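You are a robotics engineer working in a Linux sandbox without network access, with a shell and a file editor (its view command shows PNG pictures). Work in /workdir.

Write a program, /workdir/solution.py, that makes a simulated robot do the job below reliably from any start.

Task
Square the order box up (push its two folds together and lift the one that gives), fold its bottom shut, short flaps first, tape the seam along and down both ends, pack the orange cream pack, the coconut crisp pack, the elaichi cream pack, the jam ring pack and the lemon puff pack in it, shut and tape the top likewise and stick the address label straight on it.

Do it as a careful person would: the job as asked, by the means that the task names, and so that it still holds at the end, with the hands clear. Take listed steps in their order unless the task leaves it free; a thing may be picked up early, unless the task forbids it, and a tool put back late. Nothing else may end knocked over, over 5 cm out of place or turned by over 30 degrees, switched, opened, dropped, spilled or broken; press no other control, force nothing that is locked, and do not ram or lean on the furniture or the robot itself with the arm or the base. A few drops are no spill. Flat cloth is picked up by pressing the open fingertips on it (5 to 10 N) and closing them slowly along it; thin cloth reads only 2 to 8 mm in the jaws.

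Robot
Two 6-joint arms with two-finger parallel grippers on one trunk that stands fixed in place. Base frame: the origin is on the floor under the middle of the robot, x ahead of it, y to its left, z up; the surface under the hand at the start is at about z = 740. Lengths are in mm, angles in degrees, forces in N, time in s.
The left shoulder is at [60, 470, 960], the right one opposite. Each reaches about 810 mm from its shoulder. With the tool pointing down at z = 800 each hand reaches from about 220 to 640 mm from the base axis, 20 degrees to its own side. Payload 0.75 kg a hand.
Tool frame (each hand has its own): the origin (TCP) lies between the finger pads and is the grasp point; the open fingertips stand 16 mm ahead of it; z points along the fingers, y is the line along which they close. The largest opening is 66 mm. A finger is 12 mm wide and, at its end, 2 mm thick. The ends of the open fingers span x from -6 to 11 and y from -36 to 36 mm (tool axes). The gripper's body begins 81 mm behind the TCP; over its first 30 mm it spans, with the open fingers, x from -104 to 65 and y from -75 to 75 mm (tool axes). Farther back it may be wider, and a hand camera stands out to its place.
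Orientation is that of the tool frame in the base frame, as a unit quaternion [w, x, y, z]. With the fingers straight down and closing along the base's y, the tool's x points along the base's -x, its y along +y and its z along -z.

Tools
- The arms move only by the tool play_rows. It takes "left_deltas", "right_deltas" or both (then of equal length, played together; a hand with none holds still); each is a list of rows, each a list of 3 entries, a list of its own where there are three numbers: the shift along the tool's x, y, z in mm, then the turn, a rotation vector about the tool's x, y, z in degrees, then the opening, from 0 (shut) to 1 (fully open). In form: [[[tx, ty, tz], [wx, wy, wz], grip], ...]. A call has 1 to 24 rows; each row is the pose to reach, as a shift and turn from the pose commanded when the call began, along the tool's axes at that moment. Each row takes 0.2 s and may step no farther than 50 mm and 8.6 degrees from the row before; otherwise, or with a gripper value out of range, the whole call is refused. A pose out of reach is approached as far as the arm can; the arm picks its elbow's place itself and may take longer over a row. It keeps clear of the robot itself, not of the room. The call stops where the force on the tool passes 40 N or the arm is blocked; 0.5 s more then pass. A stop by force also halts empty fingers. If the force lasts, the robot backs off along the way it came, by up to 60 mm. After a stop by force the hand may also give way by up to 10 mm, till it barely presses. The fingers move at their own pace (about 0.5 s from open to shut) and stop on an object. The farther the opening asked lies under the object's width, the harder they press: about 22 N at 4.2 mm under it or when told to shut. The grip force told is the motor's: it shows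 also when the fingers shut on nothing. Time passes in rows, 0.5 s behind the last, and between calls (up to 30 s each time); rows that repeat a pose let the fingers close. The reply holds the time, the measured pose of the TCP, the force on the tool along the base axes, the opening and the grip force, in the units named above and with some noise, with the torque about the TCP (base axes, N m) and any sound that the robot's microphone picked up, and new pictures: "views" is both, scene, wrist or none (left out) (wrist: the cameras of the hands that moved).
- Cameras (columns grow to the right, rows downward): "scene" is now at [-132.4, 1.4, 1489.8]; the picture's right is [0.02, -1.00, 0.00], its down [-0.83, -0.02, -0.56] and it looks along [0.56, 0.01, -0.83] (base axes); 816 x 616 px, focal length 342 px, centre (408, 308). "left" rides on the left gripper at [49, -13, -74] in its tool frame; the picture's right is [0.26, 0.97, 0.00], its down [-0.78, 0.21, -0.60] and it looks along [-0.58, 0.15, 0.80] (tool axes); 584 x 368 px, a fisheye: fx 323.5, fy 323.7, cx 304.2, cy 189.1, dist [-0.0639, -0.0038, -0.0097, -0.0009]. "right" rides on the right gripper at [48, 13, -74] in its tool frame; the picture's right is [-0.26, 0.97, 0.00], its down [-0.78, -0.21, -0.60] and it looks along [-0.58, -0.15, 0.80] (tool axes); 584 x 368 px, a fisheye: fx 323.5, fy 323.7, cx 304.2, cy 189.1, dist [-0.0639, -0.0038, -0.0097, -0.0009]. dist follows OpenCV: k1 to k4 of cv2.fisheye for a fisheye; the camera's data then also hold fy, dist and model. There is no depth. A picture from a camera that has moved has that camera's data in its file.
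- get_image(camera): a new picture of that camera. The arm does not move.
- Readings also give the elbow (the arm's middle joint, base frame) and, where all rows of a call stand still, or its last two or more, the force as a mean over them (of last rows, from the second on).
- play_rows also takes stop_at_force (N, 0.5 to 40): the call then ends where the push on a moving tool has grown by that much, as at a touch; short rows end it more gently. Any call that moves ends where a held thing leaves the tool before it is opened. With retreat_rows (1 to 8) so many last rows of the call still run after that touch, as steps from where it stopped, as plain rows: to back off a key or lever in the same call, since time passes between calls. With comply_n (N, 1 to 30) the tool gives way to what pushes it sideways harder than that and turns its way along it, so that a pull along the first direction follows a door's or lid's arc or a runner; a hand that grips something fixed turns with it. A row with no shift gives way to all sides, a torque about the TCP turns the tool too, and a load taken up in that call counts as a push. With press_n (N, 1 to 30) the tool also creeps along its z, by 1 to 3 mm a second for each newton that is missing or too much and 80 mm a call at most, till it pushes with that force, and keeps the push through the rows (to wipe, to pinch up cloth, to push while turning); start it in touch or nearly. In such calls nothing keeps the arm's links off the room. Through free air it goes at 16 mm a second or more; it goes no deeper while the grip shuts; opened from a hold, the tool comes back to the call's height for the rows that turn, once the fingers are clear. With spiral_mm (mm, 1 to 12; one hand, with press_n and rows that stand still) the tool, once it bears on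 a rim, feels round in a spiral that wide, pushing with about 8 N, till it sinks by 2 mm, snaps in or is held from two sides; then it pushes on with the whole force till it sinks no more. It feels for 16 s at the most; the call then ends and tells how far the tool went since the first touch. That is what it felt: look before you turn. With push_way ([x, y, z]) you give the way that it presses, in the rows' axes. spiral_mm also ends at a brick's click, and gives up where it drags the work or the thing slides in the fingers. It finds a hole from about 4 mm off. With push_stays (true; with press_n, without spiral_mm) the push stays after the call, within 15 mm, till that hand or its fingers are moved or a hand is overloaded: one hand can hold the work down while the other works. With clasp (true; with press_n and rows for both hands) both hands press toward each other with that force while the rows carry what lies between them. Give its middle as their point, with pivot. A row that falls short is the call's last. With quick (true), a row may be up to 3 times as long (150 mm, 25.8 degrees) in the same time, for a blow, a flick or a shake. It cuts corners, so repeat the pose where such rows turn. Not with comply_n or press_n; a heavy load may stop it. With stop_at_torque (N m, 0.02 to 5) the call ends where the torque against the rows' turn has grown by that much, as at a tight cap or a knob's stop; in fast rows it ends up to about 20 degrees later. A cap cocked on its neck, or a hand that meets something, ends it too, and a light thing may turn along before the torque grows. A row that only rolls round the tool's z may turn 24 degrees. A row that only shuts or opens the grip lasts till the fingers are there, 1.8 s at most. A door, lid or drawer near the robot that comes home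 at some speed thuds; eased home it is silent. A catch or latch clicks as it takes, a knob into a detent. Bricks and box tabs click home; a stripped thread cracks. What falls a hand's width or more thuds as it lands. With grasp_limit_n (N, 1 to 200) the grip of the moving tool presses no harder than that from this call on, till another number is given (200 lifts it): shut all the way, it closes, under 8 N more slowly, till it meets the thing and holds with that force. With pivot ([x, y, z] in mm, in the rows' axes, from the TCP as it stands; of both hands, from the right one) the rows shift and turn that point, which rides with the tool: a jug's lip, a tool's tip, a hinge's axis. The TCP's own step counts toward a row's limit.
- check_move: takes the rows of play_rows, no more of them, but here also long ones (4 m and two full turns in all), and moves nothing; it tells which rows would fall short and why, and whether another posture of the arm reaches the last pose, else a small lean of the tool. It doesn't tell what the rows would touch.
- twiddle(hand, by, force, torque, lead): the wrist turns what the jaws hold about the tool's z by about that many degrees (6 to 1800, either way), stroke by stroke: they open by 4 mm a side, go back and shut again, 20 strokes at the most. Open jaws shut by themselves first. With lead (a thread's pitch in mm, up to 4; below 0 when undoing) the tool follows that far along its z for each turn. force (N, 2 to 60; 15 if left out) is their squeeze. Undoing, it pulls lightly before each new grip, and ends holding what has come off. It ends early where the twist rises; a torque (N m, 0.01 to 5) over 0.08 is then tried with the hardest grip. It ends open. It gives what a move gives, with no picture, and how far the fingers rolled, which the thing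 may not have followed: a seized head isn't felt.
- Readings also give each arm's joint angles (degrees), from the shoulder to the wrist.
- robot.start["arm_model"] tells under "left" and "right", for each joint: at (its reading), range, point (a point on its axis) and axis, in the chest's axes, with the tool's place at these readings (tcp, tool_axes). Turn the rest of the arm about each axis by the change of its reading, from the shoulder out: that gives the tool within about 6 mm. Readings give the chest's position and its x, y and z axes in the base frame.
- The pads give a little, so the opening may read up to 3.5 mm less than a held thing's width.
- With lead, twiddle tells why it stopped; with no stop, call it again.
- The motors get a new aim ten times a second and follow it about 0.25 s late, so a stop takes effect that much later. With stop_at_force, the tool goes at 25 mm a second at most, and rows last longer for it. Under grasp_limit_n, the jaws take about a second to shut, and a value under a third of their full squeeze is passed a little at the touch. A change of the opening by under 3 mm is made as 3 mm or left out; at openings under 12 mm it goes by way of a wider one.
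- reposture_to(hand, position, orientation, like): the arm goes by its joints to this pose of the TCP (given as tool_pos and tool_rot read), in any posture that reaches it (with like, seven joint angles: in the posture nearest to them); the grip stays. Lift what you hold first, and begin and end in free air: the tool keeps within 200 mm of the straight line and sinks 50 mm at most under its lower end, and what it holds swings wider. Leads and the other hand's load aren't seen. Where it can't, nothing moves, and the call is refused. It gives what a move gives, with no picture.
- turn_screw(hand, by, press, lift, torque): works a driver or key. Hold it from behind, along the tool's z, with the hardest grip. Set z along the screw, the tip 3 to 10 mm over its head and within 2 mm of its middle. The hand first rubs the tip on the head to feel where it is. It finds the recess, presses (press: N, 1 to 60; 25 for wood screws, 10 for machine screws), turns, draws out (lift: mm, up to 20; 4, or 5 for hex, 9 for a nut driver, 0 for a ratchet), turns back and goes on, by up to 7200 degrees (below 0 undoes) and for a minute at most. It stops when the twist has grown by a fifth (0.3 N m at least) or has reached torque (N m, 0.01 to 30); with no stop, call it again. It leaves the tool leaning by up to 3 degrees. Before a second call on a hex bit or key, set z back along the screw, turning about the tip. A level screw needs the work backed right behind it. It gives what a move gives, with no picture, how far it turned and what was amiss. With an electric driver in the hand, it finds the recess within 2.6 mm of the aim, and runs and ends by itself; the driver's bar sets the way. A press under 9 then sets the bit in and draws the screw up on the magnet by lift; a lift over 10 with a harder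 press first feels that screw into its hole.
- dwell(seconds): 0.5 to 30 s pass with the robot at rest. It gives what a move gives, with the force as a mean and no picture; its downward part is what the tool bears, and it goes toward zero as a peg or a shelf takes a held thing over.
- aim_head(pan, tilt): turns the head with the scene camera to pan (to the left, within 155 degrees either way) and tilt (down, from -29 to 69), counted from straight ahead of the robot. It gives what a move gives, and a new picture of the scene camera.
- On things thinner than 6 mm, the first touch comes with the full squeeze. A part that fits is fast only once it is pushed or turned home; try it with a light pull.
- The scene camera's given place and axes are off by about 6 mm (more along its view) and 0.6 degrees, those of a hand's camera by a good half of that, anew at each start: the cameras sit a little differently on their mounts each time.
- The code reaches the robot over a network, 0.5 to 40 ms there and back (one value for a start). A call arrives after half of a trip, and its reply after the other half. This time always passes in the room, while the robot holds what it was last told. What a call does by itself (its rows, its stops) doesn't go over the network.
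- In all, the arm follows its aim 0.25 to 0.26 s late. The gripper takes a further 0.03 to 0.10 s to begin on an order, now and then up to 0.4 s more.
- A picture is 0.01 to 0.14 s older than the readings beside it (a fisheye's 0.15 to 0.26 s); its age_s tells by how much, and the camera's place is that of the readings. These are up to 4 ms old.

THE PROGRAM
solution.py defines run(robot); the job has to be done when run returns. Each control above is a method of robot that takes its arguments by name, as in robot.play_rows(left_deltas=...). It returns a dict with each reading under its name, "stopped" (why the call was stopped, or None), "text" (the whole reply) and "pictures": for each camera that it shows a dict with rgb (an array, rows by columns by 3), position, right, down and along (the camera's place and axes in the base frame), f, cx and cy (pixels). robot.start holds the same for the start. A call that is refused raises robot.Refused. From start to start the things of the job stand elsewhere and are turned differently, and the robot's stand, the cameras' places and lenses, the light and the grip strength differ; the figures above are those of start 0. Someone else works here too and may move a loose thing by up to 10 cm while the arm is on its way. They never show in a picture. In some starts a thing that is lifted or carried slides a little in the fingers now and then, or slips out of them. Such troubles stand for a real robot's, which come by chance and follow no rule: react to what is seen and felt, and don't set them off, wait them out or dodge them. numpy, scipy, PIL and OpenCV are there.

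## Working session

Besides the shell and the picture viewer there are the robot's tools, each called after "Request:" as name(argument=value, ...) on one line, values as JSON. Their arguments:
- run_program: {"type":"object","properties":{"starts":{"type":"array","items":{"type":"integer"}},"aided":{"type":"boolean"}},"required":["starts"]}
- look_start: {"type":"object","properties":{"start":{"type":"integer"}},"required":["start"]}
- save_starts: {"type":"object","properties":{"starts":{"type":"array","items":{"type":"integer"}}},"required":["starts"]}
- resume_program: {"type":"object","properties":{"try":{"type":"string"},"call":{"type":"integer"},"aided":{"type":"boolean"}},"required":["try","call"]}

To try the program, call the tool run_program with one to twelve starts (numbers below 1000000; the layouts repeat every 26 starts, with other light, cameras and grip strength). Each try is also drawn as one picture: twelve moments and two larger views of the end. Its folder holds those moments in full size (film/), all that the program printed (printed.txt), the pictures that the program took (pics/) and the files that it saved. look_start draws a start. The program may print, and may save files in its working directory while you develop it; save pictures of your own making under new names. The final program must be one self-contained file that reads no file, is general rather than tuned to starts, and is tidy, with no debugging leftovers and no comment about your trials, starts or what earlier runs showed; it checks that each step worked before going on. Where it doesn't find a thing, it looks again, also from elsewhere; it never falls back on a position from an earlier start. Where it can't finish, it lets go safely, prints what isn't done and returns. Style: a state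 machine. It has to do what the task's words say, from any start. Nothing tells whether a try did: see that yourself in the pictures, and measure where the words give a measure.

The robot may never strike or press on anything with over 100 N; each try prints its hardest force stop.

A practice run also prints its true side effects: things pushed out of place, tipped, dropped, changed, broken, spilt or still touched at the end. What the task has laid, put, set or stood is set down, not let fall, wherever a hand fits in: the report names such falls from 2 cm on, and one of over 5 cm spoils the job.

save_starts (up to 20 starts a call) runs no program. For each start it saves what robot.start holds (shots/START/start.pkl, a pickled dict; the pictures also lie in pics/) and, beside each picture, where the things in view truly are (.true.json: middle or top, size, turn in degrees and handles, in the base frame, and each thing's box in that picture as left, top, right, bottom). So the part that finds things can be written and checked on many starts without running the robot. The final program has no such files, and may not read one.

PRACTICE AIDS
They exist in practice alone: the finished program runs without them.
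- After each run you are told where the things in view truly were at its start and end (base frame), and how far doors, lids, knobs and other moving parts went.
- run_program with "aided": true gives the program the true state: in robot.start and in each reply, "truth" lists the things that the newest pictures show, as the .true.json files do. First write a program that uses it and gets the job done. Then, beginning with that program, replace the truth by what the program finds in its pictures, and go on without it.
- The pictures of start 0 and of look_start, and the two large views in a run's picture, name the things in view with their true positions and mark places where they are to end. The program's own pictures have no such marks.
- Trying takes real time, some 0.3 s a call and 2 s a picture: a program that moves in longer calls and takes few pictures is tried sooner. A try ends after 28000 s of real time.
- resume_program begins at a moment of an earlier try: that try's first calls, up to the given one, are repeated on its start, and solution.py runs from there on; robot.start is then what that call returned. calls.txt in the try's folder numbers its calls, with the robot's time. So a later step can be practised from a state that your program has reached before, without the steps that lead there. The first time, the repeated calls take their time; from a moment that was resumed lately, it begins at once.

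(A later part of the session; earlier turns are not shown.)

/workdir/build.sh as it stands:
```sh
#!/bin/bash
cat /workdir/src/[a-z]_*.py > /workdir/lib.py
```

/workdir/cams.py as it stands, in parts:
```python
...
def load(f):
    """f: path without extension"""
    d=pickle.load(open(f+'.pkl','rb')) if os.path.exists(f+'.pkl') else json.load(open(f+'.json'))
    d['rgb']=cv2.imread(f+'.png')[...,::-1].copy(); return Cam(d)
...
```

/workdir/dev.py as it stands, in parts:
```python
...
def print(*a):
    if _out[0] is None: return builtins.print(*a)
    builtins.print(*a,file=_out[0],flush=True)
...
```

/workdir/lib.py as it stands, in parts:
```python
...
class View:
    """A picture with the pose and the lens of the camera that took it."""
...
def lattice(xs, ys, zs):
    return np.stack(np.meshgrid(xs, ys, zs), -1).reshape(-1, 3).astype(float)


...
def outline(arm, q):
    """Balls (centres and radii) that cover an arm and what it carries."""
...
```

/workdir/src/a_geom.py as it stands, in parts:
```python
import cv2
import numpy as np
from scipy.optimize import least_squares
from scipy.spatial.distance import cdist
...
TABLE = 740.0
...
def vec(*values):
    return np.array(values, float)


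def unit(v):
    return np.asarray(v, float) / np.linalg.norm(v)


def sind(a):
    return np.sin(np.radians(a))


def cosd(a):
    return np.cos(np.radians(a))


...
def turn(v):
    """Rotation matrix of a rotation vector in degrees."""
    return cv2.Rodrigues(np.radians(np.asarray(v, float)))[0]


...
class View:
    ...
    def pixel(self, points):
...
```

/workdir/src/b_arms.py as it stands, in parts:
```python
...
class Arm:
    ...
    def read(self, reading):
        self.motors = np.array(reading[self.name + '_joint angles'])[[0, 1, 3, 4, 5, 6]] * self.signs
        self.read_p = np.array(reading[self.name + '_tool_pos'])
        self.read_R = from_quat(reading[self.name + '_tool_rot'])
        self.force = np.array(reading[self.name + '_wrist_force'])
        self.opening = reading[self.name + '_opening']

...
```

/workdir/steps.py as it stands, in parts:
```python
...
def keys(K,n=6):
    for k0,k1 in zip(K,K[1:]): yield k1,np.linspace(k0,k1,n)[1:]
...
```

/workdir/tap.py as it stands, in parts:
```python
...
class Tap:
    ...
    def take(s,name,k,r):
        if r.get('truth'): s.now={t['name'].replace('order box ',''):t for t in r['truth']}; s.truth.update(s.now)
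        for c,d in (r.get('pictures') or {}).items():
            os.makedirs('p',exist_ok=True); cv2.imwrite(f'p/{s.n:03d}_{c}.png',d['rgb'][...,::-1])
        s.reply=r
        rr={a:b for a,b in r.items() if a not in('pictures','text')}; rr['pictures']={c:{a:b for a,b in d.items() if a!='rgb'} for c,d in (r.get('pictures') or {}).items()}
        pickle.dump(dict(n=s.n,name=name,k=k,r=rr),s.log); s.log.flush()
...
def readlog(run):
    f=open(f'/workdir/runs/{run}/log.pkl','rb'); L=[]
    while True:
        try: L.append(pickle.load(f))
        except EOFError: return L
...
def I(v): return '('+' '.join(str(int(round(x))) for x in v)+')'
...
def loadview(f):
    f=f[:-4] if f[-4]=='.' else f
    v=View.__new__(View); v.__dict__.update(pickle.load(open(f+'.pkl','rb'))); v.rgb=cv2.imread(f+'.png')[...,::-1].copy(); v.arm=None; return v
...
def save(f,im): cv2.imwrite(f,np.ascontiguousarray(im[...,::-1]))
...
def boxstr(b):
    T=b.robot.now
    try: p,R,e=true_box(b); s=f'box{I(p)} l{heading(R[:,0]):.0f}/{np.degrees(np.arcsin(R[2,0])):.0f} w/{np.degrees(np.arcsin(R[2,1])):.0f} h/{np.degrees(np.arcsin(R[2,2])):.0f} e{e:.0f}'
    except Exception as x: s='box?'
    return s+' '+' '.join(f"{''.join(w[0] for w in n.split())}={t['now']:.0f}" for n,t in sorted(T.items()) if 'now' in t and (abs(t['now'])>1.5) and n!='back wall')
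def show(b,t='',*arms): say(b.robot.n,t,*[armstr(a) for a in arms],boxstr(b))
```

View /workdir/tmp/m.png

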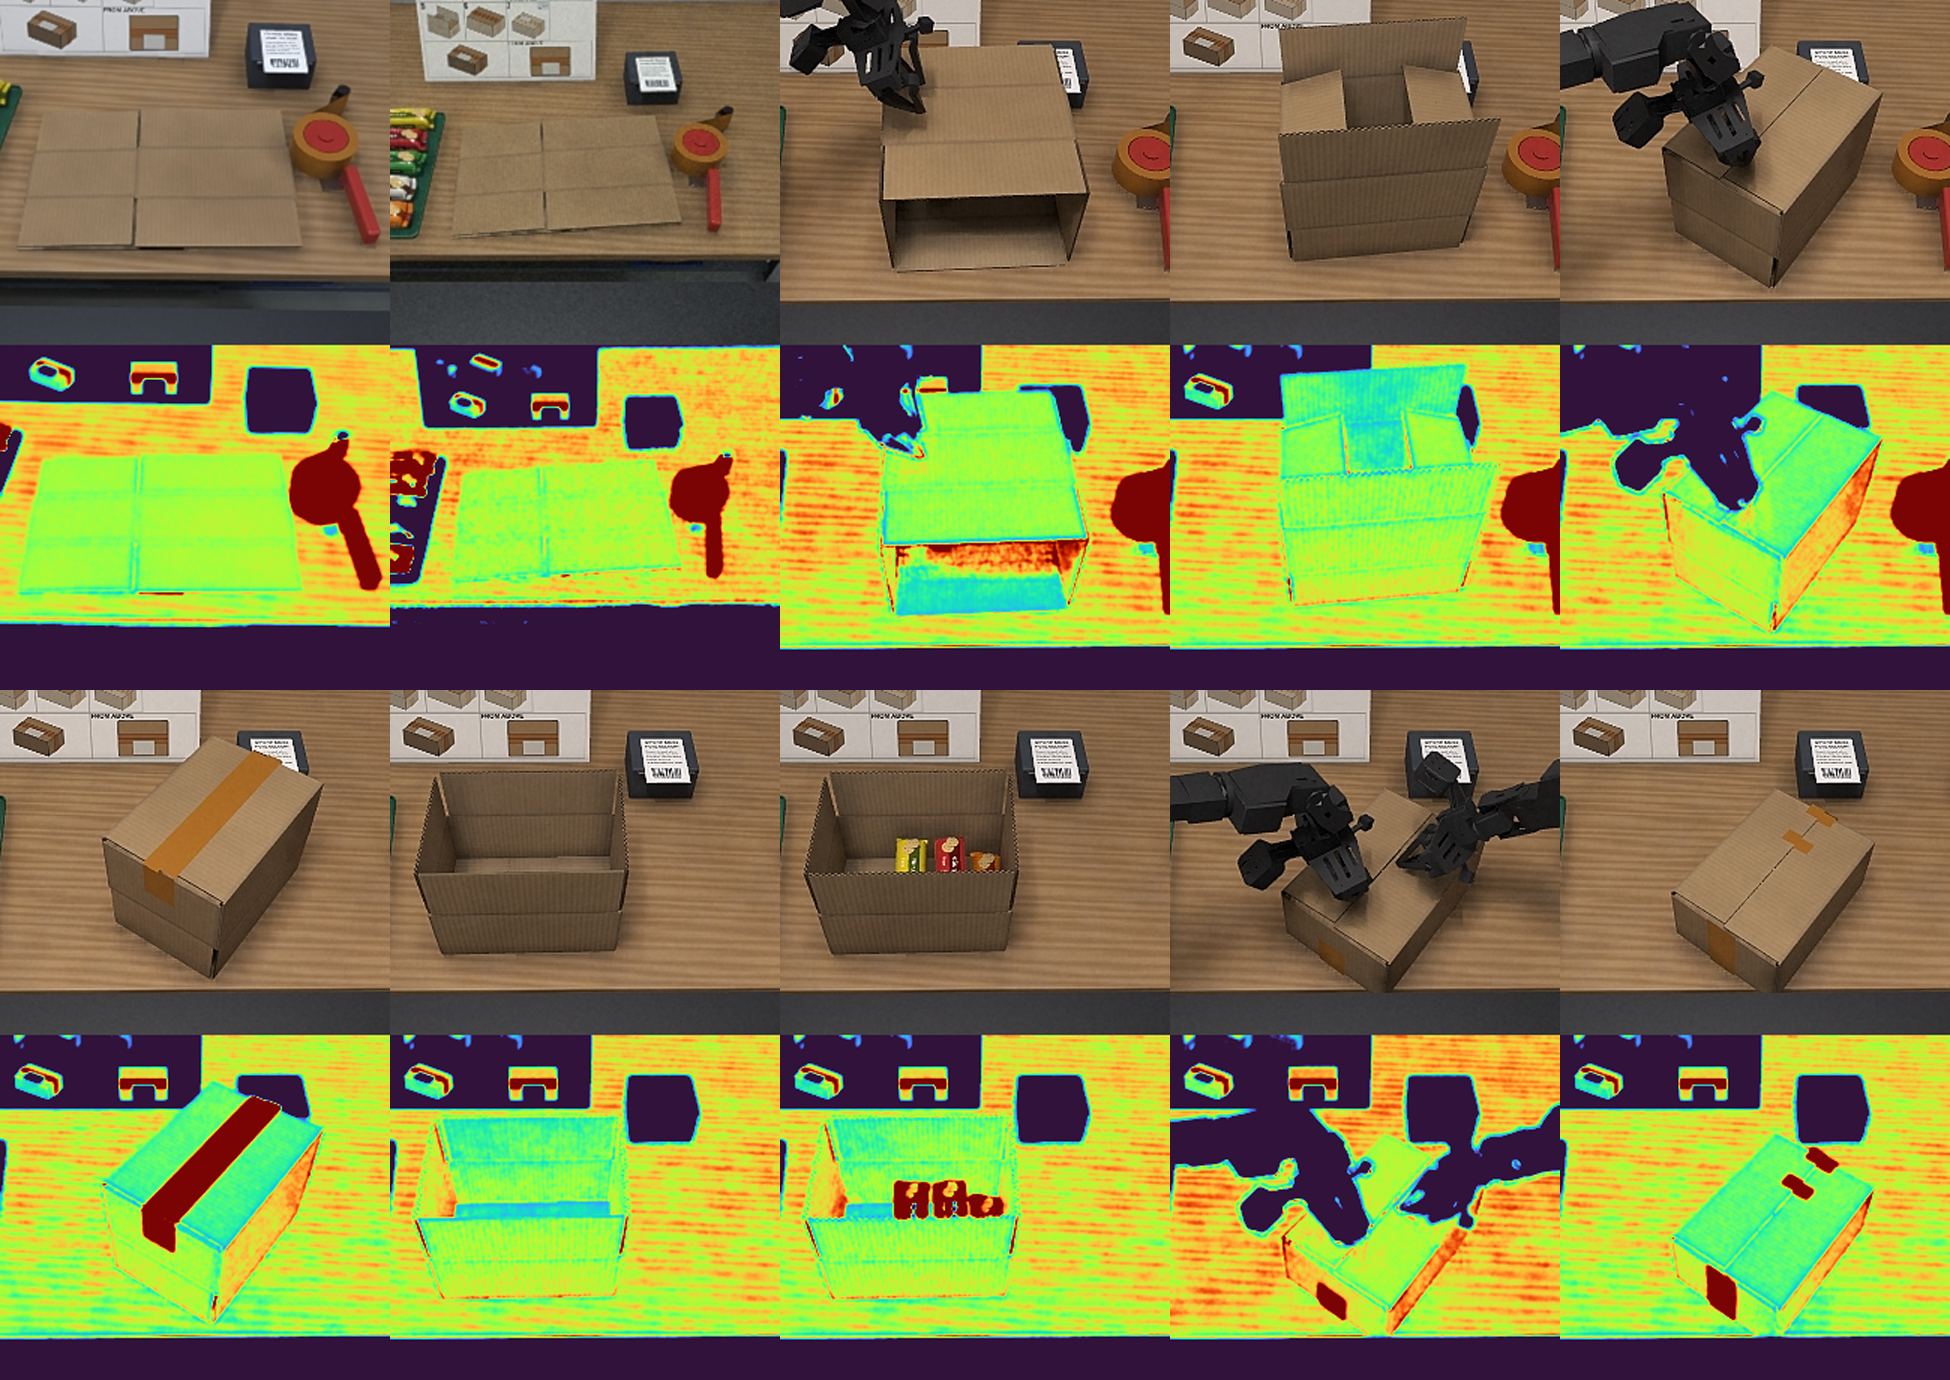

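```bash
cd /workdir; cat > src/e_box.py <<'E'


# ------------------------------------------------------------ seeing the box

UPRIGHT, LYING, BOTTOM_UP = 0, 90, 180
OPEN, SHUT = (0, 0, 0, 0), (90, 90, 90, 90)
FLAP = 91.0


@dataclass(frozen=True)
class Box:
    """The order box. Its axes are its length, front to back, and bottom to top.

    Walls and flaps are listed as front, left, back, right; a flap is open at 0 and shut at 90 degrees."""
    x: float
    y: float
    yaw: float
    roll: float = LYING
    shear: float = 90.0
    bottom: tuple = OPEN
    top: tuple = OPEN

    @cached_property
    def axes(self):
        return turn(Z * self.yaw) @ turn(X * self.roll)

    @cached_property
    def panels(self):
        """The four corners of each wall and each flap, with the box resting on the table."""
        side = vec(-cosd(self.shear), sind(self.shear), 0) * 180
        folds = [vec(-130, -90, 0), vec(130, -90, 0), vec(130, -90, 0) + side, vec(-130, -90, 0) + side]
        walls, flaps = [], []
        for i in range(4):
            out = np.cross(unit(folds[(i + 1) % 4] - folds[i]), Z)
            a, b = folds[i] + 2 * out, folds[(i + 1) % 4] + 2 * out
            half = Z * (49 if i % 2 else 53)
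            walls.append([a - half, b - half, b + half, a + half])
            for up, angle in ((-1, self.bottom[i]), (1, self.top[i])):
                reach = FLAP * (Z * up * cosd(angle) - out * sind(angle))
                flaps.append([a + up * half, a + up * half + reach, b + up * half + reach, b + up * half])
        corners = np.array(walls + flaps) @ self.axes.T
        return corners + vec(self.x, self.y, TABLE + 2 - corners[..., 2].min())

    @property
    def centre(self):
        return self.panels[0].mean(0) + 92 * self.axes[:, 1]

    @property
    def level_axes(self):
        """The directions along and across the box on the table."""
        return turn(Z * self.yaw).T[:2]

    def hides(self, eye, points):
        """Which points lie behind the card as seen from the eye."""
        origin = self.panels[:, 0]
        sides = self.panels[:, [1, 3]] - origin[:, None]
        sizes = np.linalg.norm(sides, axis=2)
        normal = np.cross(sides[:, 0], sides[:, 1]) / sizes.prod(1)[:, None]
        rays = points - eye
        depth = ((origin - eye) * normal).sum(1) / (rays @ normal.T + 1e-9)
        hits = np.einsum('npk,psk->nps', eye + depth[..., None] * rays[:, None] - origin, sides) / sizes
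        behind = np.abs(np.einsum('npk,pk->np', points[:, None] - origin, normal)) > 3
        return (behind & (depth < 1) & (depth > 0) & ((hits > 1) & (hits < sizes - 1)).all(2)).any(1)

    def edges(self, eye, pitch=10.0):
        """The ends of short pieces of the edges and creases that can be seen from the eye."""
        pieces = []
        for corners in self.panels:
            for a, b in zip(corners[:3], corners[1:]):
                marks = np.linspace(a, b, int(np.linalg.norm(b - a) / pitch) + 1)
                pieces.append(np.stack([marks[:-1], marks[1:]], 1))
        pieces = np.concatenate(pieces)
        return pieces[~self.hides(eye, pieces.mean(1))]

    def with_flap(self, end, i, angle):
        angles = list(getattr(self, end))
        angles[i] = angle
        return replace(self, **{end: tuple(angles)})


def chroma(view):
    """Log brightness, warmth (red over blue) and redness (red over green) of each pixel."""
    log = np.log(view.rgb.astype(np.float32) + 4)
    return log.mean(2), log[..., 0] - log[..., 2], log[..., 0] - log[..., 1]


class EdgeMap:
    """How clearly a picture shows an edge or a thin line, at each pixel and in each of 16 directions."""

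    def __init__(self, view):
        self.view = view
        bright, warm, _ = chroma(view)
        rows, columns = np.mgrid[-10:11, -10:11].astype(np.float32)
        fine = []
        for angle in np.arange(16) * 180 / 16:
            along, across = columns * cosd(angle) + rows * sind(angle), rows * cosd(angle) - columns * sind(angle)
            bell = np.exp(-along ** 2 / 32 - across ** 2 / 2.4)
            step, line = bell * across, bell * (across ** 2 - (bell * across ** 2).sum() / bell.sum())
            energy = np.sqrt(sum((weight * cv2.filter2D(channel, -1, kernel / np.abs(kernel).sum())) ** 2
                                 for channel, kernel, weight in ((bright, step, 1), (bright, line, 1.3), (warm, step, 2))))
            strength = energy / (energy + 0.04)
            fine.append(strength - cv2.GaussianBlur(strength, (0, 0), 4))
        self.fine = np.array(fine)
        self.wide = np.array([cv2.GaussianBlur(cv2.dilate(layer, np.ones((3, 3))), (0, 0), 1.2) for layer in fine])

    def sample(self, pieces, maps):
        """The strength under each piece of edge, and the piece's length in pixels."""
        ends = self.view.pixel(pieces)
        run, middle = ends[..., 1, :] - ends[..., 0, :], ends.mean(-2)
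        layer = np.rint(np.arctan2(run[..., 1], run[..., 0]) * 16 / np.pi) % 16
        return map_coordinates(maps, [layer, middle[..., 1], middle[..., 0]], order=1), np.linalg.norm(run, axis=-1)

    def score(self, pieces, wide=False):
        strength, length = self.sample(pieces, self.wide if wide else self.fine)
        return ((strength - (0.1 if wide else 0.04)) * length).sum(-1)

    def rate(self, box):
        return self.score(box.edges(self.view.p))

    def clarity(self, box):
        strength, length = self.sample(box.edges(self.view.p), self.fine)
        return strength @ length / length.sum()

    def settle(self, box, reach=4.0):
        """Shifts and turns a box till its edges lie on those of the picture."""
        pieces, middle = box.edges(self.view.p), vec(box.x, box.y, 0)
        steps, best = lattice(*[(-1, 0, 1)] * 3) * (1, 1, 0.4), np.zeros(3)
        while reach > 0.2:
            tries = best + steps * reach
            turns = Rotation.from_rotvec(tries[:, 2:] * Z, degrees=True).as_matrix()
            moved = np.einsum('tij,nej->tnei', turns, pieces - middle) + (middle + tries * (1, 1, 0))[:, None, None]
            pick = self.score(moved).argmax()
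            best, reach = tries[pick], reach * (0.5 if pick == 13 else 0.95)
        return replace(box, x=box.x + best[0], y=box.y + best[1], yaw=box.yaw + best[2])

    def search(self, box, reach, swing):
        """The best place for a box of this shape within a reach (mm) and a swing (degrees) of where it is given."""
        shifts = lattice(*[np.arange(-reach, reach + 1, 8)] * 2, [0])
        found = []
        for yaw in box.yaw + np.arange(-swing, swing + 1, 3):
            pieces = replace(box, yaw=yaw).edges(self.view.p, 30)
            scores = self.score(pieces + shifts[:, None, None], wide=True)
            found += [(scores[i], box.x + shifts[i, 0], box.y + shifts[i, 1], yaw) for i in scores.argsort()[-2:]]
        return max((self.settle(replace(box, x=x, y=y, yaw=yaw)) for _, x, y, yaw in sorted(found)[-5:]), key=self.rate)

    def fit_flaps(self, box, end, which, angles=range(-12, 150, 3)):
        for i in which:
            box = max((box.with_flap(end, i, angle) for angle in angles), key=self.rate)
        return box

    def fit_shear(self, box, angles):
        return max((replace(box, shear=angle) for angle in angles), key=self.rate)
E
python - <<'E'
import re
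s=open('/workdir/src/a_geom.py').read()
s=s.replace("import cv2\nimport numpy as np\nfrom scipy.optimize","from dataclasses import dataclass, replace\nfrom functools import cached_property\n\nimport cv2\nimport numpy as np\nfrom scipy.ndimage import map_coordinates\nfrom scipy.optimize")
open('/workdir/src/a_geom.py','w').write(s)
E
./build.sh
cat >> tap.py <<'E'
def truth_box(T,old=None):
    """Box record from a truth dict"""
    T={n.replace('order box ',''):t for n,t in T.items()}; N=('front','left','back','right')
    sh=[T[k]['now'] if k!='back wall' else 180-T[k]['now'] for k in('left wall','right wall','back wall') if k in T]
    fl={e:tuple(T.get(f'{n} {e} flap',{}).get('now',getattr(old,e)[i] if old else 0) for i,n in enumerate(N)) for e in('bottom','top')}
    sh=sh[0] if sh else (old.shear if old else 90); best=None
    for roll in(0,90,180,270):
        m=Box(0,0,0,roll,sh,**fl); P=[];Q=[]
        for i,n in enumerate(N):
            for k,j in((f'{n} wall' if i else 'order box',i),(f'{n} bottom flap',4+2*i),(f'{n} top flap',5+2*i)):
                if k in T: P.append(m.panels[j].mean(0)); Q.append(T[k].get('centre') or T[k]['middle'])
        if len(P)<2: return None,99
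        P=np.array(P); Q=np.array(Q,float); a=(P-P.mean(0))[:,:2]@[1,1j]; c=(Q-Q.mean(0))[:,:2]@[1,1j]; yaw=np.degrees(np.angle((c*a.conj()).sum()))
        R=turn(Z*yaw); t=Q.mean(0)-R@P.mean(0); e=np.abs(P@R.T+t*(1,1,0)-Q).max()
        if best is None or e<best[1]: best=(replace(m,x=t[0],y=t[1],yaw=yaw),e)
    return best
def bs(b): return f'[{b.x:.1f} {b.y:.1f} yaw{b.yaw:.1f} r{b.roll} s{b.shear:.0f} b{I(b.bottom)} t{I(b.top)}]' if b else 'None'
def draw_box(v,box,s=3,col=(0,255,255)):
    u=v.pixel(box.panels.reshape(-1,3)); a=np.maximum(u.min(0).astype(int)-15,0); c=u.max(0).astype(int)+15
    im=cv2.resize(v.rgb[a[1]:c[1],a[0]:c[0]],None,fx=s,fy=s,interpolation=cv2.INTER_CUBIC)
    for p in (v.pixel(box.edges(v.p).mean(1))-a+.5)*s-.5: cv2.circle(im,tuple(np.rint(p).astype(int).tolist()),1,col,-1)
    return im
def sheet(ims,cols,h,f='/workdir/tmp/m.png',names=None):
    ims=[cv2.resize(i,(int(i.shape[1]*h/i.shape[0]),h),interpolation=cv2.INTER_AREA) for i in ims]; w=max(i.shape[1] for i in ims); out=np.zeros((h*((len(ims)-1)//cols+1),w*cols,3),np.uint8)
    for k,i in enumerate(ims):
        out[k//cols*h:k//cols*h+h,k%cols*w:k%cols*w+i.shape[1]]=i
        if names: cv2.putText(out,str(names[k]),(k%cols*w+2,k//cols*h+12),0,.45,(255,255,0),1)
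    save(f,out)
E
cat > tmp/v2.py <<'E'
import sys,glob,time; sys.path.insert(0,'/workdir')
from tap import *
F='015s1:057 020s1:072 024s1:076 028s1:090 030s1:104 037s1:134 038s1:132 040s1:150 043s1:166 046s1:178 054s1:256 055s1:267 056s1:290 057s1:324 058s1:399 060s1:405 061s1:419 061s1:444 061s1:476 061s1:483 062s1:563 065s1:597 014s2:047 014s5:047 014s27:047'.split()
ims=[];rng=np.random.default_rng(0)
for f in F:
    r,n=f.split(':'); v=loadview(f'/workdir/runs/{r.replace("s","_start")}/p/{n}_scene'); shut=int(r[:3])>=54
    tb,e=truth_box(v.truth,Box(0,0,0,bottom=SHUT if int(r[:3])>=43 else OPEN,top=SHUT if f>='061s1:476' else OPEN))
    if tb is None: print(f,'no truth'); continue
    t0=time.time(); E=EdgeMap(v); t1=time.time(); d=rng.uniform(-1,1,3)*(80,80,15)
    b=E.search(replace(tb,x=tb.x+d[0],y=tb.y+d[1],yaw=tb.yaw+d[2]),104,21); t2=time.time()
    print(f,bs(tb),f'e{e:.0f} err',np.array([b.x-tb.x,b.y-tb.y,b.yaw-tb.yaw]),f'rate {E.rate(b):.0f} clar {E.clarity(b):.3f} t {t1-t0:.1f} {t2-t1:.1f}')
    ims.append(draw_box(v,b))
sheet(ims[::2],4,380,names=F[::2])
E
python tmp/v2.py
```

```text
015s1:057 no truth
020s1:072 [386.1 145.2 yaw90.9 r90 s2 b(0 0 0 0) t(0 0 0 0)] e14 err [ 8.1 -1.7  1.3] rate 176 clar 0.168 t 0.9 0.5
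024s1:076 [419.8 -42.1 yaw92.3 r90 s92 b(0 0 0 0) t(0 0 0 0)] e8 err [ 6.2 -0.  -0.5] rate 180 clar 0.172 t 0.9 0.5
028s1:090 [418.9 60.8 yaw91.7 r90 s36 b(0 0 0 0) t(0 0 0 0)] e1 err [ 2.5  1.2 -0.1] rate 217 clar 0.200 t 0.9 0.5
030s1:104 [420.9 -42.3 yaw92.1 r90 s91 b(0 0 0 0) t(0 0 0 0)] e1 err [2.5 1.4 0.6] rate 191 clar 0.178 t 0.9 0.6
037s1:134 [415.9 -113.5 yaw115.8 r90 s90 b(0 0 0 0) t(0 0 0 0)] e20 err [-38.8  35.8   9.5] rate 106 clar 0.112 t 0.8 0.5
038s1:132 [393.7 -49.4 yaw95.4 r180 s88 b(0 0 0 76) t(0 0 0 0)] e2 err [ 0.3 -2.8  0.1] rate 227 clar 0.191 t 0.9 0.5
040s1:150 [437.1 -40.8 yaw143.8 r180 s90 b(2 67 4 69) t(-1 0 0 0)] e3 err [-1.4 -1.3 -0.6] rate 200 clar 0.166 t 0.8 0.6
043s1:166 [402.4 -67.2 yaw143.5 r180 s92 b(90 90 90 90) t(0 0 0 0)] e3 err [ 0.6 -0.5 -0.4] rate 209 clar 0.196 t 0.9 0.5
046s1:178 [402.3 -67.4 yaw143.7 r180 s92 b(90 90 90 90) t(2 0 0 0)] e3 err [-0.2 -0.3 -0.7] rate 199 clar 0.189 t 0.9 0.6
054s1:256 no truth
055s1:267 [370.5 -43.7 yaw88.0 r180 s92 b(90 90 90 90) t(0 0 0 0)] e2 err [-0.4 -1.   0.1] rate 157 clar 0.161 t 0.7 0.5
056s1:290 [398.7 -2.7 yaw89.4 r0 s92 b(90 90 90 90) t(0 0 0 0)] e1 err [ 1.2 -0.3 -0.1] rate 216 clar 0.196 t 0.8 0.6
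057s1:324 [380.4 44.4 yaw90.3 r0 s90 b(90 90 90 90) t(0 -1 0 0)] e1 err [ 0.8  0.9 -0.3] rate 212 clar 0.190 t 0.8 0.5
058s1:399 [439.4 170.2 yaw82.4 r0 s91 b(90 90 90 90) t(-1 45 0 -1)] e1 err [ 0.4 -2.  -0.4] rate 149 clar 0.148 t 0.9 0.6
060s1:405 [380.4 44.4 yaw90.3 r0 s90 b(90 90 90 90) t(0 -1 0 0)] e1 err [ 0.3  0.9 -0.2] rate 195 clar 0.177 t 0.9 0.5
061s1:419 [388.1 -78.0 yaw136.1 r0 s92 b(90 90 90 90) t(0 -1 0 -1)] e1 err [ 0.  -1.   0.4] rate 176 clar 0.156 t 0.7 0.6
061s1:444 [388.0 -77.8 yaw135.9 r0 s92 b(90 90 90 90) t(0 88 0 95)] e1 err [ 0.2 -1.4  0.1] rate 159 clar 0.157 t 0.9 0.5
061s1:476 [372.6 -71.1 yaw142.7 r0 s92 b(90 90 90 90) t(89 90 90 90)] e1 err [ 0.2 -0.3 -0.1] rate 134 clar 0.163 t 0.8 0.4
061s1:483 [372.6 -70.7 yaw142.8 r0 s92 b(90 90 90 90) t(90 90 90 90)] e1 err [-0.1 -1.1 -0.2] rate 181 clar 0.206 t 0.8 0.4
062s1:563 no truth
065s1:597 [354.6 -52.7 yaw138.1 r0 s92 b(90 90 90 90) t(90 90 90 90)] e1 err [0.8 0.  0.2] rate 138 clar 0.164 t 0.9 0.4
014s2:047 no truth
014s5:047 no truth
014s27:047 no truth
```

```bash
cd /workdir; cat >> tap.py <<'E'
def view010(s):
    L=readlog(f'010_start{s}'); e=[e for e in L if e['n']==2][0]['r']; d=dict(e['pictures']['scene']); d['rgb']=cv2.imread(f'/workdir/runs/010_start{s}/p/002_scene.png')[...,::-1].copy()
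    v=View(d); v.truth={t['name']:t for t in e['truth']}; return v
E
cat > tmp/v3.py <<'E'
import sys,glob,time; sys.path.insert(0,'/workdir')
from tap import *
ims=[]
for s in(0,1,2,3,4,6,7,8,9,10,11,12):
    v=view010(s); t=v.truth['order box']; E=EdgeMap(v); t0=time.time()
    b=E.search(Box(440,130,90,shear=2),152,30); t1=time.time()
    o=[E.rate(E.search(Box(440,30,90,r,90),152,30)) for r in(90,180)]
    tb=E.on if 0 else 0
    edge=0
    print(s,bs(b),'err',np.array([b.x-t['centre'][0],b.y-t['centre'][1],b.yaw-180-t['yaw']]),f'rate {E.rate(b):.0f} clar {E.clarity(b):.3f} others {I(o)} t {t1-t0:.1f}',E.fit_shear(b,range(2,60,2)).shear)
    ims.append(draw_box(v,b))
sheet(ims,4,300)
for f in '028s1:090 030s1:104 030s1:115 031s1:107 038s1:121 038s1:132 040s1:150 040s1:156 042s1:159 042s1:165 043s1:160 043s1:166 058s1:399 060s1:444 060s1:458 060s1:471 060s1:476 060s1:483 061s1:444 061s1:458 061s1:471 061s1:476 061s1:483'.split():
    r,n=f.split(':'); v=loadview(f'/workdir/runs/{r.replace("s","_start")}/p/{n}_scene'); top=int(r[:3])>=54
    tb,e=truth_box(v.truth,Box(0,0,0,bottom=SHUT if top else OPEN))
    if tb is None: continue
    E=EdgeMap(v); t0=time.time(); b=E.settle(tb)
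    if tb.roll==90: print(f,bs(tb),E.fit_shear(b,range(2,140,2)).shear); continue
    end='top' if top else 'bottom'; c=replace(b,**{end:(0,90,0,90)}); c=E.fit_flaps(c,end,(0,2,1,3))
    print(f,f'e{e:.0f}',I(getattr(tb,end)),I(getattr(c,end)),f'{time.time()-t0:.1f}',round(E.rate(b)),round(E.rate(c)))
E
python tmp/v3.py
```

```text
Traceback (most recent call last):
  File "/workdir/tmp/v3.py", line 5, in <module>
    v=view010(s); t=v.truth['order box']; E=EdgeMap(v); t0=time.time()
  File "/workdir/tap.py", line 148, in view010
    L=readlog(f'010_start{s}'); e=[e for e in L if e['n']==2][0]['r']; d=dict(e['pictures']['scene']); d['rgb']=cv2.imread(f'/workdir/runs/010_start{s}/p/002_scene.png')[...,::-1].copy()
                                                   ~^^^^^
TypeError: list indices must be integers or slices, not str
```

View /workdir/tmp/m.png

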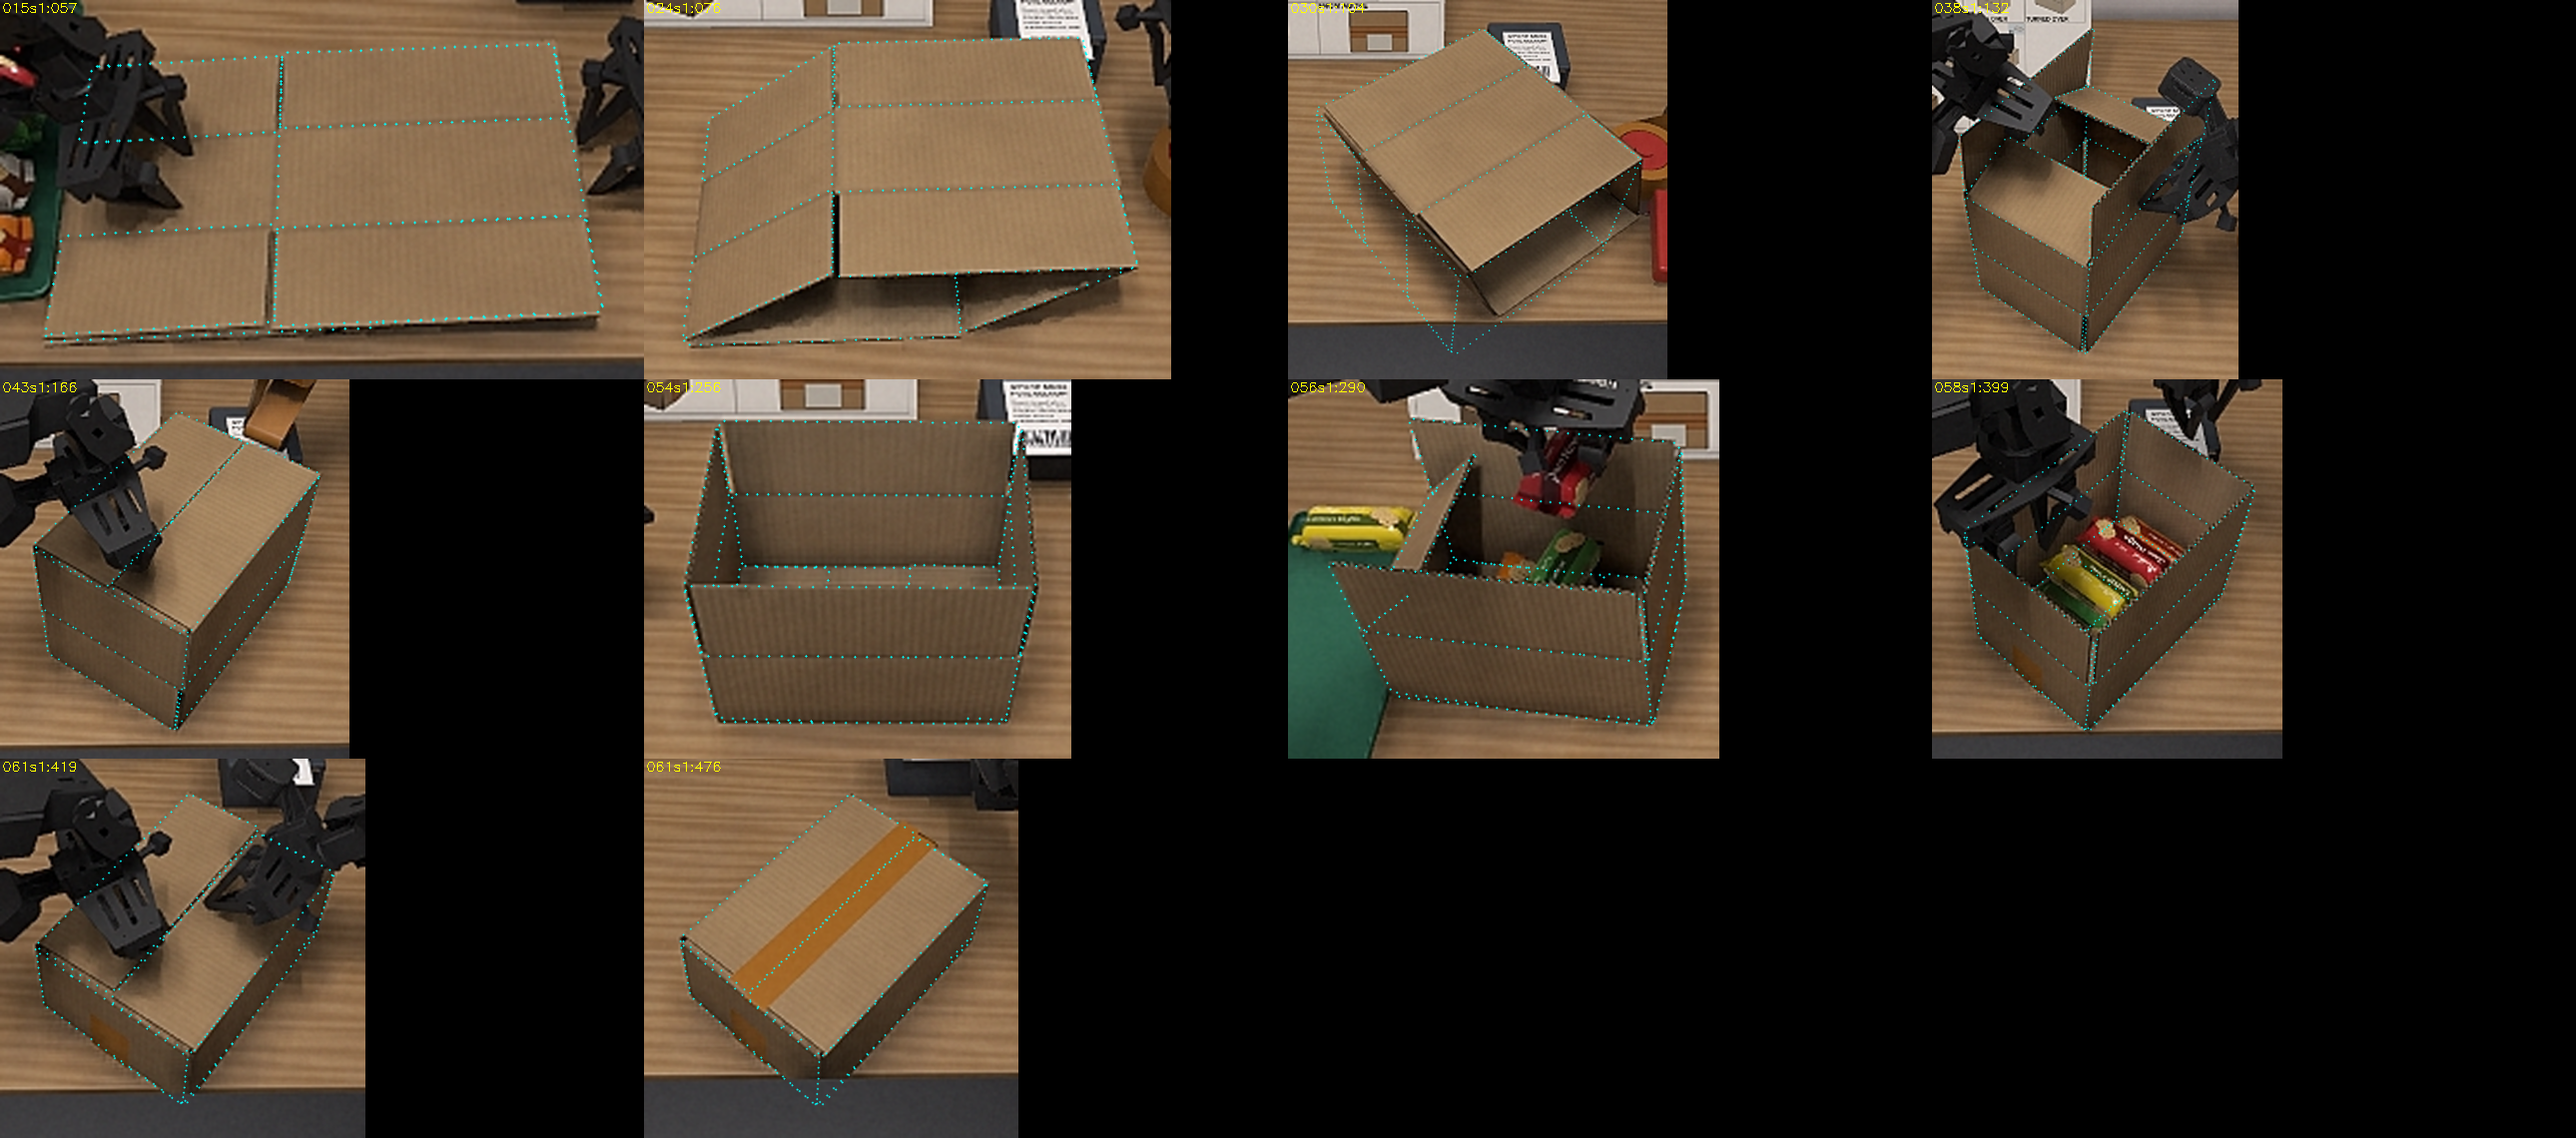

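```bash
cd /workdir; python - <<'E'
import pickle
L=pickle.load(open('runs/010_start0/log.pkl','rb')); print(len(L),[ (type(e), list(e.keys())[:8] if isinstance(e,dict) else len(e)) for e in L[:4]])
d=pickle.load(open('runs/010_start0/p/002_scene.pkl','rb')); print(d.keys() if isinstance(d,dict) else type(d))
E
```

```text
2 [(<class 'dict'>, ['n', 'name', 'k', 'r', 'cmd']), (<class 'dict'>, ['n', 'name', 'k', 'r', 'cmd'])]
dict_keys(['position', 'right', 'down', 'along', 'f', 'cx', 'cy', 'age_s'])
```

```bash
cd /workdir; cat >> tap.py <<'E'
def view010(s):
    d=pickle.load(open(f'/workdir/runs/010_start{s}/p/002_scene.pkl','rb')); d['rgb']=cv2.imread(f'/workdir/runs/010_start{s}/p/002_scene.png')[...,::-1].copy()
    v=View(d); v.arm=None; v.truth={t['name']:t for t in pickle.load(open(f'/workdir/runs/010_start{s}/log.pkl','rb'))[-1]['r']['truth']}; return v
E
python tmp/v3.py
```

```text
0 [490.4 95.2 yaw81.9 r90 s2 b(0 0 0 0) t(0 0 0 0)] err [19.4  3.2 -0.1] rate 199 clar 0.211 others (46 39) t 1.1 2
1 [430.6 116.6 yaw96.0 r90 s2 b(0 0 0 0) t(0 0 0 0)] err [ 9.6 12.6 -0. ] rate 210 clar 0.205 others (97 96) t 1.1 2
2 [455.3 110.4 yaw98.7 r90 s2 b(0 0 0 0) t(0 0 0 0)] err [-11.7   6.4   0.7] rate 187 clar 0.173 others (103 91) t 1.2 2
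3 [468.1 118.7 yaw89.7 r90 s2 b(0 0 0 0) t(0 0 0 0)] err [10.1  1.7 -1.3] rate 211 clar 0.203 others (35 50) t 0.9 2
4 [459.8 137.2 yaw87.2 r90 s2 b(0 0 0 0) t(0 0 0 0)] err [5.8 8.2 0.2] rate 231 clar 0.217 others (58 66) t 1.1 2
6 [417.7 186.8 yaw91.8 r90 s2 b(0 0 0 0) t(0 0 0 0)] err [-4.3 -6.2 -0.2] rate 218 clar 0.196 others (53 100) t 0.9 2
7 [397.9 133.8 yaw80.0 r90 s2 b(0 0 0 0) t(0 0 0 0)] err [-8.1  3.8  0. ] rate 162 clar 0.175 others (42 81) t 0.8 2
8 [431.5 85.3 yaw94.3 r90 s2 b(0 0 0 0) t(0 0 0 0)] err [-22.5 -15.7   0.3] rate 167 clar 0.167 others (107 76) t 0.8 2Traceback (most recent call last):
  File "/workdir/tmp/v3.py", line 5, in <module>
    v=view010(s); t=v.truth['order box']; E=EdgeMap(v); t0=time.time()
                    ~~~~~~~^^^^^^^^^^^^^
KeyError: 'order box'
```

```bash
cd /workdir; sed -i "s/t=v.truth\['order box'\]/t=v.truth.get('order box',dict(centre=(0,0),yaw=0))/; s/for s in(0,1,2,3,4,6,7,8,9,10,11,12)/for s in(9,10,11,12)/" tmp/v3.py; python tmp/v3.py
```

```text
9 [468.0 99.7 yaw93.8 r90 s2 b(0 0 0 0) t(0 0 0 0)] err [468.   99.7 -86.2] rate 129 clar 0.166 others (71 50) t 1.1 2
10 [457.4 93.3 yaw89.2 r90 s2 b(0 0 0 0) t(0 0 0 0)] err [-9.6 15.3  0.2] rate 237 clar 0.209 others (57 69) t 1.1 2
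11 [428.3 114.2 yaw80.1 r90 s2 b(0 0 0 0) t(0 0 0 0)] err [19.3  1.2  0.1] rate 215 clar 0.206 others (42 80) t 1.1 2
12 [471.0 138.7 yaw83.2 r90 s2 b(0 0 0 0) t(0 0 0 0)] err [ 3.  -3.3  0.2] rate 246 clar 0.214 others (33 51) t 1.2 2
028s1:090 [418.9 60.8 yaw91.7 r90 s36 b(0 0 0 0) t(0 0 0 0)] 36
030s1:104 [420.9 -42.3 yaw92.1 r90 s91 b(0 0 0 0) t(0 0 0 0)] 90
030s1:115 [418.9 -54.4 yaw91.7 r90 s91 b(0 0 0 0) t(0 0 0 0)] 90
031s1:107 [421.3 -41.6 yaw91.7 r90 s90 b(0 0 0 0) t(0 0 0 0)] 90
038s1:121 e2 (0 0 0 0) (0 0 0 0) 0.3 265 264
038s1:132 e2 (0 0 0 76) (0 3 0 6) 0.4 227 261
040s1:150 e3 (2 67 4 69) (3 147 3 69) 0.4 200 206
040s1:156 e3 (2 67 2 69) (3 69 3 0) 0.4 238 238
042s1:159 e4 (71 89 70 89) (42 84 81 33) 0.3 165 184
042s1:165 e3 (71 89 72 89) (75 87 36 87) 0.3 196 203
043s1:160 e2 (90 90 89 90) (90 147 90 48) 0.3 151 172
043s1:166 e3 (90 90 90 90) (93 96 93 48) 0.3 208 233
058s1:399 e1 (-1 45 0 -1) (-3 0 0 0) 0.3 150 155
060s1:444 e1 (0 88 0 89) (0 3 0 87) 0.3 170 179
060s1:458 e1 (5 88 0 90) (3 90 0 87) 0.4 165 166
060s1:471 e1 (5 88 10 84) (3 87 9 84) 0.3 154 152
060s1:476 e1 (0 88 25 80) (0 87 -12 81) 0.3 137 148
060s1:483 e1 (0 88 10 65) (0 90 9 63) 0.3 169 173
061s1:444 e1 (0 88 0 95) (0 93 0 90) 0.3 158 165
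061s1:458 e1 (33 88 0 95) (30 87 0 90) 0.4 164 170
061s1:471 e1 (35 89 53 88) (93 75 48 -12) 0.3 134 143
061s1:476 e1 (89 90 90 90) (93 87 90 42) 0.3 133 140
061s1:483 e1 (90 90 90 90) (93 93 90 42) 0.3 181 198
```

```bash
cd /workdir; python - <<'E'
s=open('/workdir/src/e_box.py').read()
a=s.index("    def sample(self"); b=s.index("    def fit_flaps")
s=s[:a]+'''    def outline(self, box, pitch=10.0):
        """A box's visible pieces of edge, and the pixels that each stands for; overlapping ones share them."""
        pieces = box.edges(self.view.p, pitch)
        ends = self.view.pixel(pieces)
        run, middle = ends[:, 1] - ends[:, 0], ends.mean(1)
        length = np.linalg.norm(run, axis=1) + 1e-6
        way, apart = run / length[:, None], middle[None] - middle[:, None]
        along = np.abs((apart * way[:, None]).sum(2))
        across = apart[..., 0] * way[:, None, 1] - apart[..., 1] * way[:, None, 0]
        overlap = np.clip((length + length[:, None]) / 2 - along, 0, np.minimum(length, length[:, None]))
        shared = (overlap * np.exp(-across ** 2 / 8) * (way @ way.T) ** 16).sum(1)
        return pieces, length ** 2 / shared

    def strength(self, pieces, maps):
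        ends = self.view.pixel(pieces)
        run, middle = ends[..., 1, :] - ends[..., 0, :], ends.mean(-2)
        layer = np.rint(np.arctan2(run[..., 1], run[..., 0]) * 16 / np.pi) % 16
        return map_coordinates(maps, [layer, middle[..., 1], middle[..., 0]], order=1)

    def rate(self, box):
        pieces, weights = self.outline(box)
        return (self.strength(pieces, self.fine) - 0.06) @ weights

    def clarity(self, box):
        pieces, weights = self.outline(box)
        return self.strength(pieces, self.fine) @ weights / weights.sum()

    def settle(self, box, reach=4.0):
        """Shifts and turns a box till its edges lie on those of the picture."""
        (pieces, weights), middle = self.outline(box), vec(box.x, box.y, 0)
        steps, best = lattice(*[(-1, 0, 1)] * 3) * (1, 1, 0.4), np.zeros(3)
        while reach > 0.2:
            tries = best + steps * reach
            turns = Rotation.from_rotvec(tries[:, 2:] * Z, degrees=True).as_matrix()
            moved = np.einsum('tij,nej->tnei', turns, pieces - middle) + (middle + tries * (1, 1, 0))[:, None, None]
            pick = (self.strength(moved, self.fine) @ weights).argmax()
            best, reach = tries[pick], reach * (0.5 if pick == 13 else 0.95)
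        return replace(box, x=box.x + best[0], y=box.y + best[1], yaw=box.yaw + best[2])

    def search(self, box, reach, swing):
        """The best place for a box of this shape within a reach (mm) and a swing (degrees) of where it is given."""
        shifts = lattice(*[np.arange(-reach, reach + 1, 8)] * 2, [0])
        found = []
        for yaw in box.yaw + np.arange(-swing, swing + 1, 3):
            pieces, weights = self.outline(replace(box, yaw=yaw), 30)
            scores = (self.strength(pieces + shifts[:, None, None], self.wide) - 0.1) @ weights
            found += [(scores[i], box.x + shifts[i, 0], box.y + shifts[i, 1], yaw) for i in scores.argsort()[-2:]]
        return max((self.settle(replace(box, x=x, y=y, yaw=yaw)) for _, x, y, yaw in sorted(found)[-5:]), key=self.rate)

'''+s[b:]
open('/workdir/src/e_box.py','w').write(s)
E
./build.sh; sed -i "s/for s in(9,10,11,12)/for s in(1,9)/" tmp/v3.py; python tmp/v3.py;  python tmp/v2.py | grep -v 'no truth' | sed -E 's/ \[.*\] e/ e/' | cut -c1-80
```

```text
1 [430.5 116.8 yaw95.9 r90 s2 b(0 0 0 0) t(0 0 0 0)] err [ 9.5 12.8 -0.1] rate 149 clar 0.207 others (19 23) t 1.5 2
9 [467.3 99.6 yaw93.8 r90 s2 b(0 0 0 0) t(0 0 0 0)] err [467.3  99.6 -86.2] rate 85 clar 0.166 others (22 17) t 1.4 2
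028s1:090 [418.9 60.8 yaw91.7 r90 s36 b(0 0 0 0) t(0 0 0 0)] 36
030s1:104 [420.9 -42.3 yaw92.1 r90 s91 b(0 0 0 0) t(0 0 0 0)] 90
030s1:115 [418.9 -54.4 yaw91.7 r90 s91 b(0 0 0 0) t(0 0 0 0)] 90
031s1:107 [421.3 -41.6 yaw91.7 r90 s90 b(0 0 0 0) t(0 0 0 0)] 90
038s1:121 e2 (0 0 0 0) (3 0 0 0) 2.3 185 185
038s1:132 e2 (0 0 0 76) (0 75 0 78) 2.8 158 189
040s1:150 e3 (2 67 4 69) (3 66 3 69) 4.6 161 161
040s1:156 e3 (2 67 2 69) (3 69 3 66) 4.7 194 193
042s1:159 e4 (71 89 70 89) (42 90 69 33) 3.9 113 121
042s1:165 e3 (71 89 72 89) (75 99 72 102) 3.7 143 147
043s1:160 e2 (90 90 89 90) (87 144 87 48) 3.0 100 102
043s1:166 e3 (90 90 90 90) (90 129 87 48) 2.9 136 142
058s1:399 e1 (-1 45 0 -1) (-3 45 0 0) 2.4 102 104
060s1:444 e1 (0 88 0 89) (0 90 0 87) 3.2 120 124
060s1:458 e1 (5 88 0 90) (3 90 0 87) 3.2 123 124
060s1:471 e1 (5 88 10 84) (3 87 9 84) 3.2 108 105
060s1:476 e1 (0 88 25 80) (0 87 24 81) 3.0 97 98
060s1:483 e1 (0 88 10 65) (0 90 9 63) 3.1 130 134
061s1:444 e1 (0 88 0 95) (0 93 0 90) 2.9 109 116
061s1:458 e1 (33 88 0 95) (120 90 0 90) 2.2 113 116
061s1:471 e1 (35 89 53 88) (93 90 48 -12) 2.3 88 88
061s1:476 e1 (89 90 90 90) (84 93 90 90) 2.7 78 83
061s1:483 e1 (90 90 90 90) (90 96 90 99) 2.7 107 108
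020s1:072 e14 err [ 8.3 -1.7  1.4] rate 107 clar 0.162 t 1.0 0.8
024s1:076 e8 err [ 6.2 -0.4 -0.6] rate 134 clar 0.177 t 1.1 0.8
028s1:090 e1 err [ 2.7  0.3 -0.1] rate 166 clar 0.198 t 1.0 0.9
030s1:104 e1 err [2.4 1.2 0.6] rate 140 clar 0.182 t 1.1 0.8
037s1:134 e20 err [-38.4  36.2  10.1] rate 64 clar 0.112 t 1.0 0.8
038s1:132 e2 err [ 0.1 -1.4  0.1] rate 158 clar 0.190 t 1.0 0.7
040s1:150 e3 err [-1.4 -1.3 -0.6] rate 162 clar 0.169 t 1.1 0.9
043s1:166 e3 err [ 0.4 -0.2 -0.2] rate 136 clar 0.193 t 0.8 0.5
046s1:178 e3 err [-0.2 -0.8  0.2] rate 129 clar 0.187 t 0.8 0.6
055s1:267 e2 err [-0.4 -1.2  0.1] rate 105 clar 0.175 t 0.8 0.5
056s1:290 e1 err [ 1.4 -0.7  0. ] rate 163 clar 0.201 t 0.7 0.9
057s1:324 e1 err [ 0.8  0.6 -0.3] rate 160 clar 0.196 t 0.9 0.9
058s1:399 e1 err [ 0.5 -2.  -0.4] rate 103 clar 0.145 t 1.0 0.7
060s1:405 e1 err [ 0.8  0.8 -0.5] rate 143 clar 0.179 t 1.0 0.8
061s1:419 e1 err [ 0.4 -0.9  0.3] rate 118 clar 0.152 t 1.0 0.8
061s1:444 e1 err [ 0.7 -1.5  0.2] rate 109 clar 0.155 t 1.0 0.7
061s1:476 e1 err [0.  0.2 0. ] rate 79 clar 0.163 t 1.0 0.5
061s1:483 e1 err [-0.5 -0.7 -0.1] rate 107 clar 0.204 t 1.0 0.6
065s1:597 e1 err [ 0.8 -0.4 -0.1] rate 95 clar 0.183 t 1.0 0.5
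```

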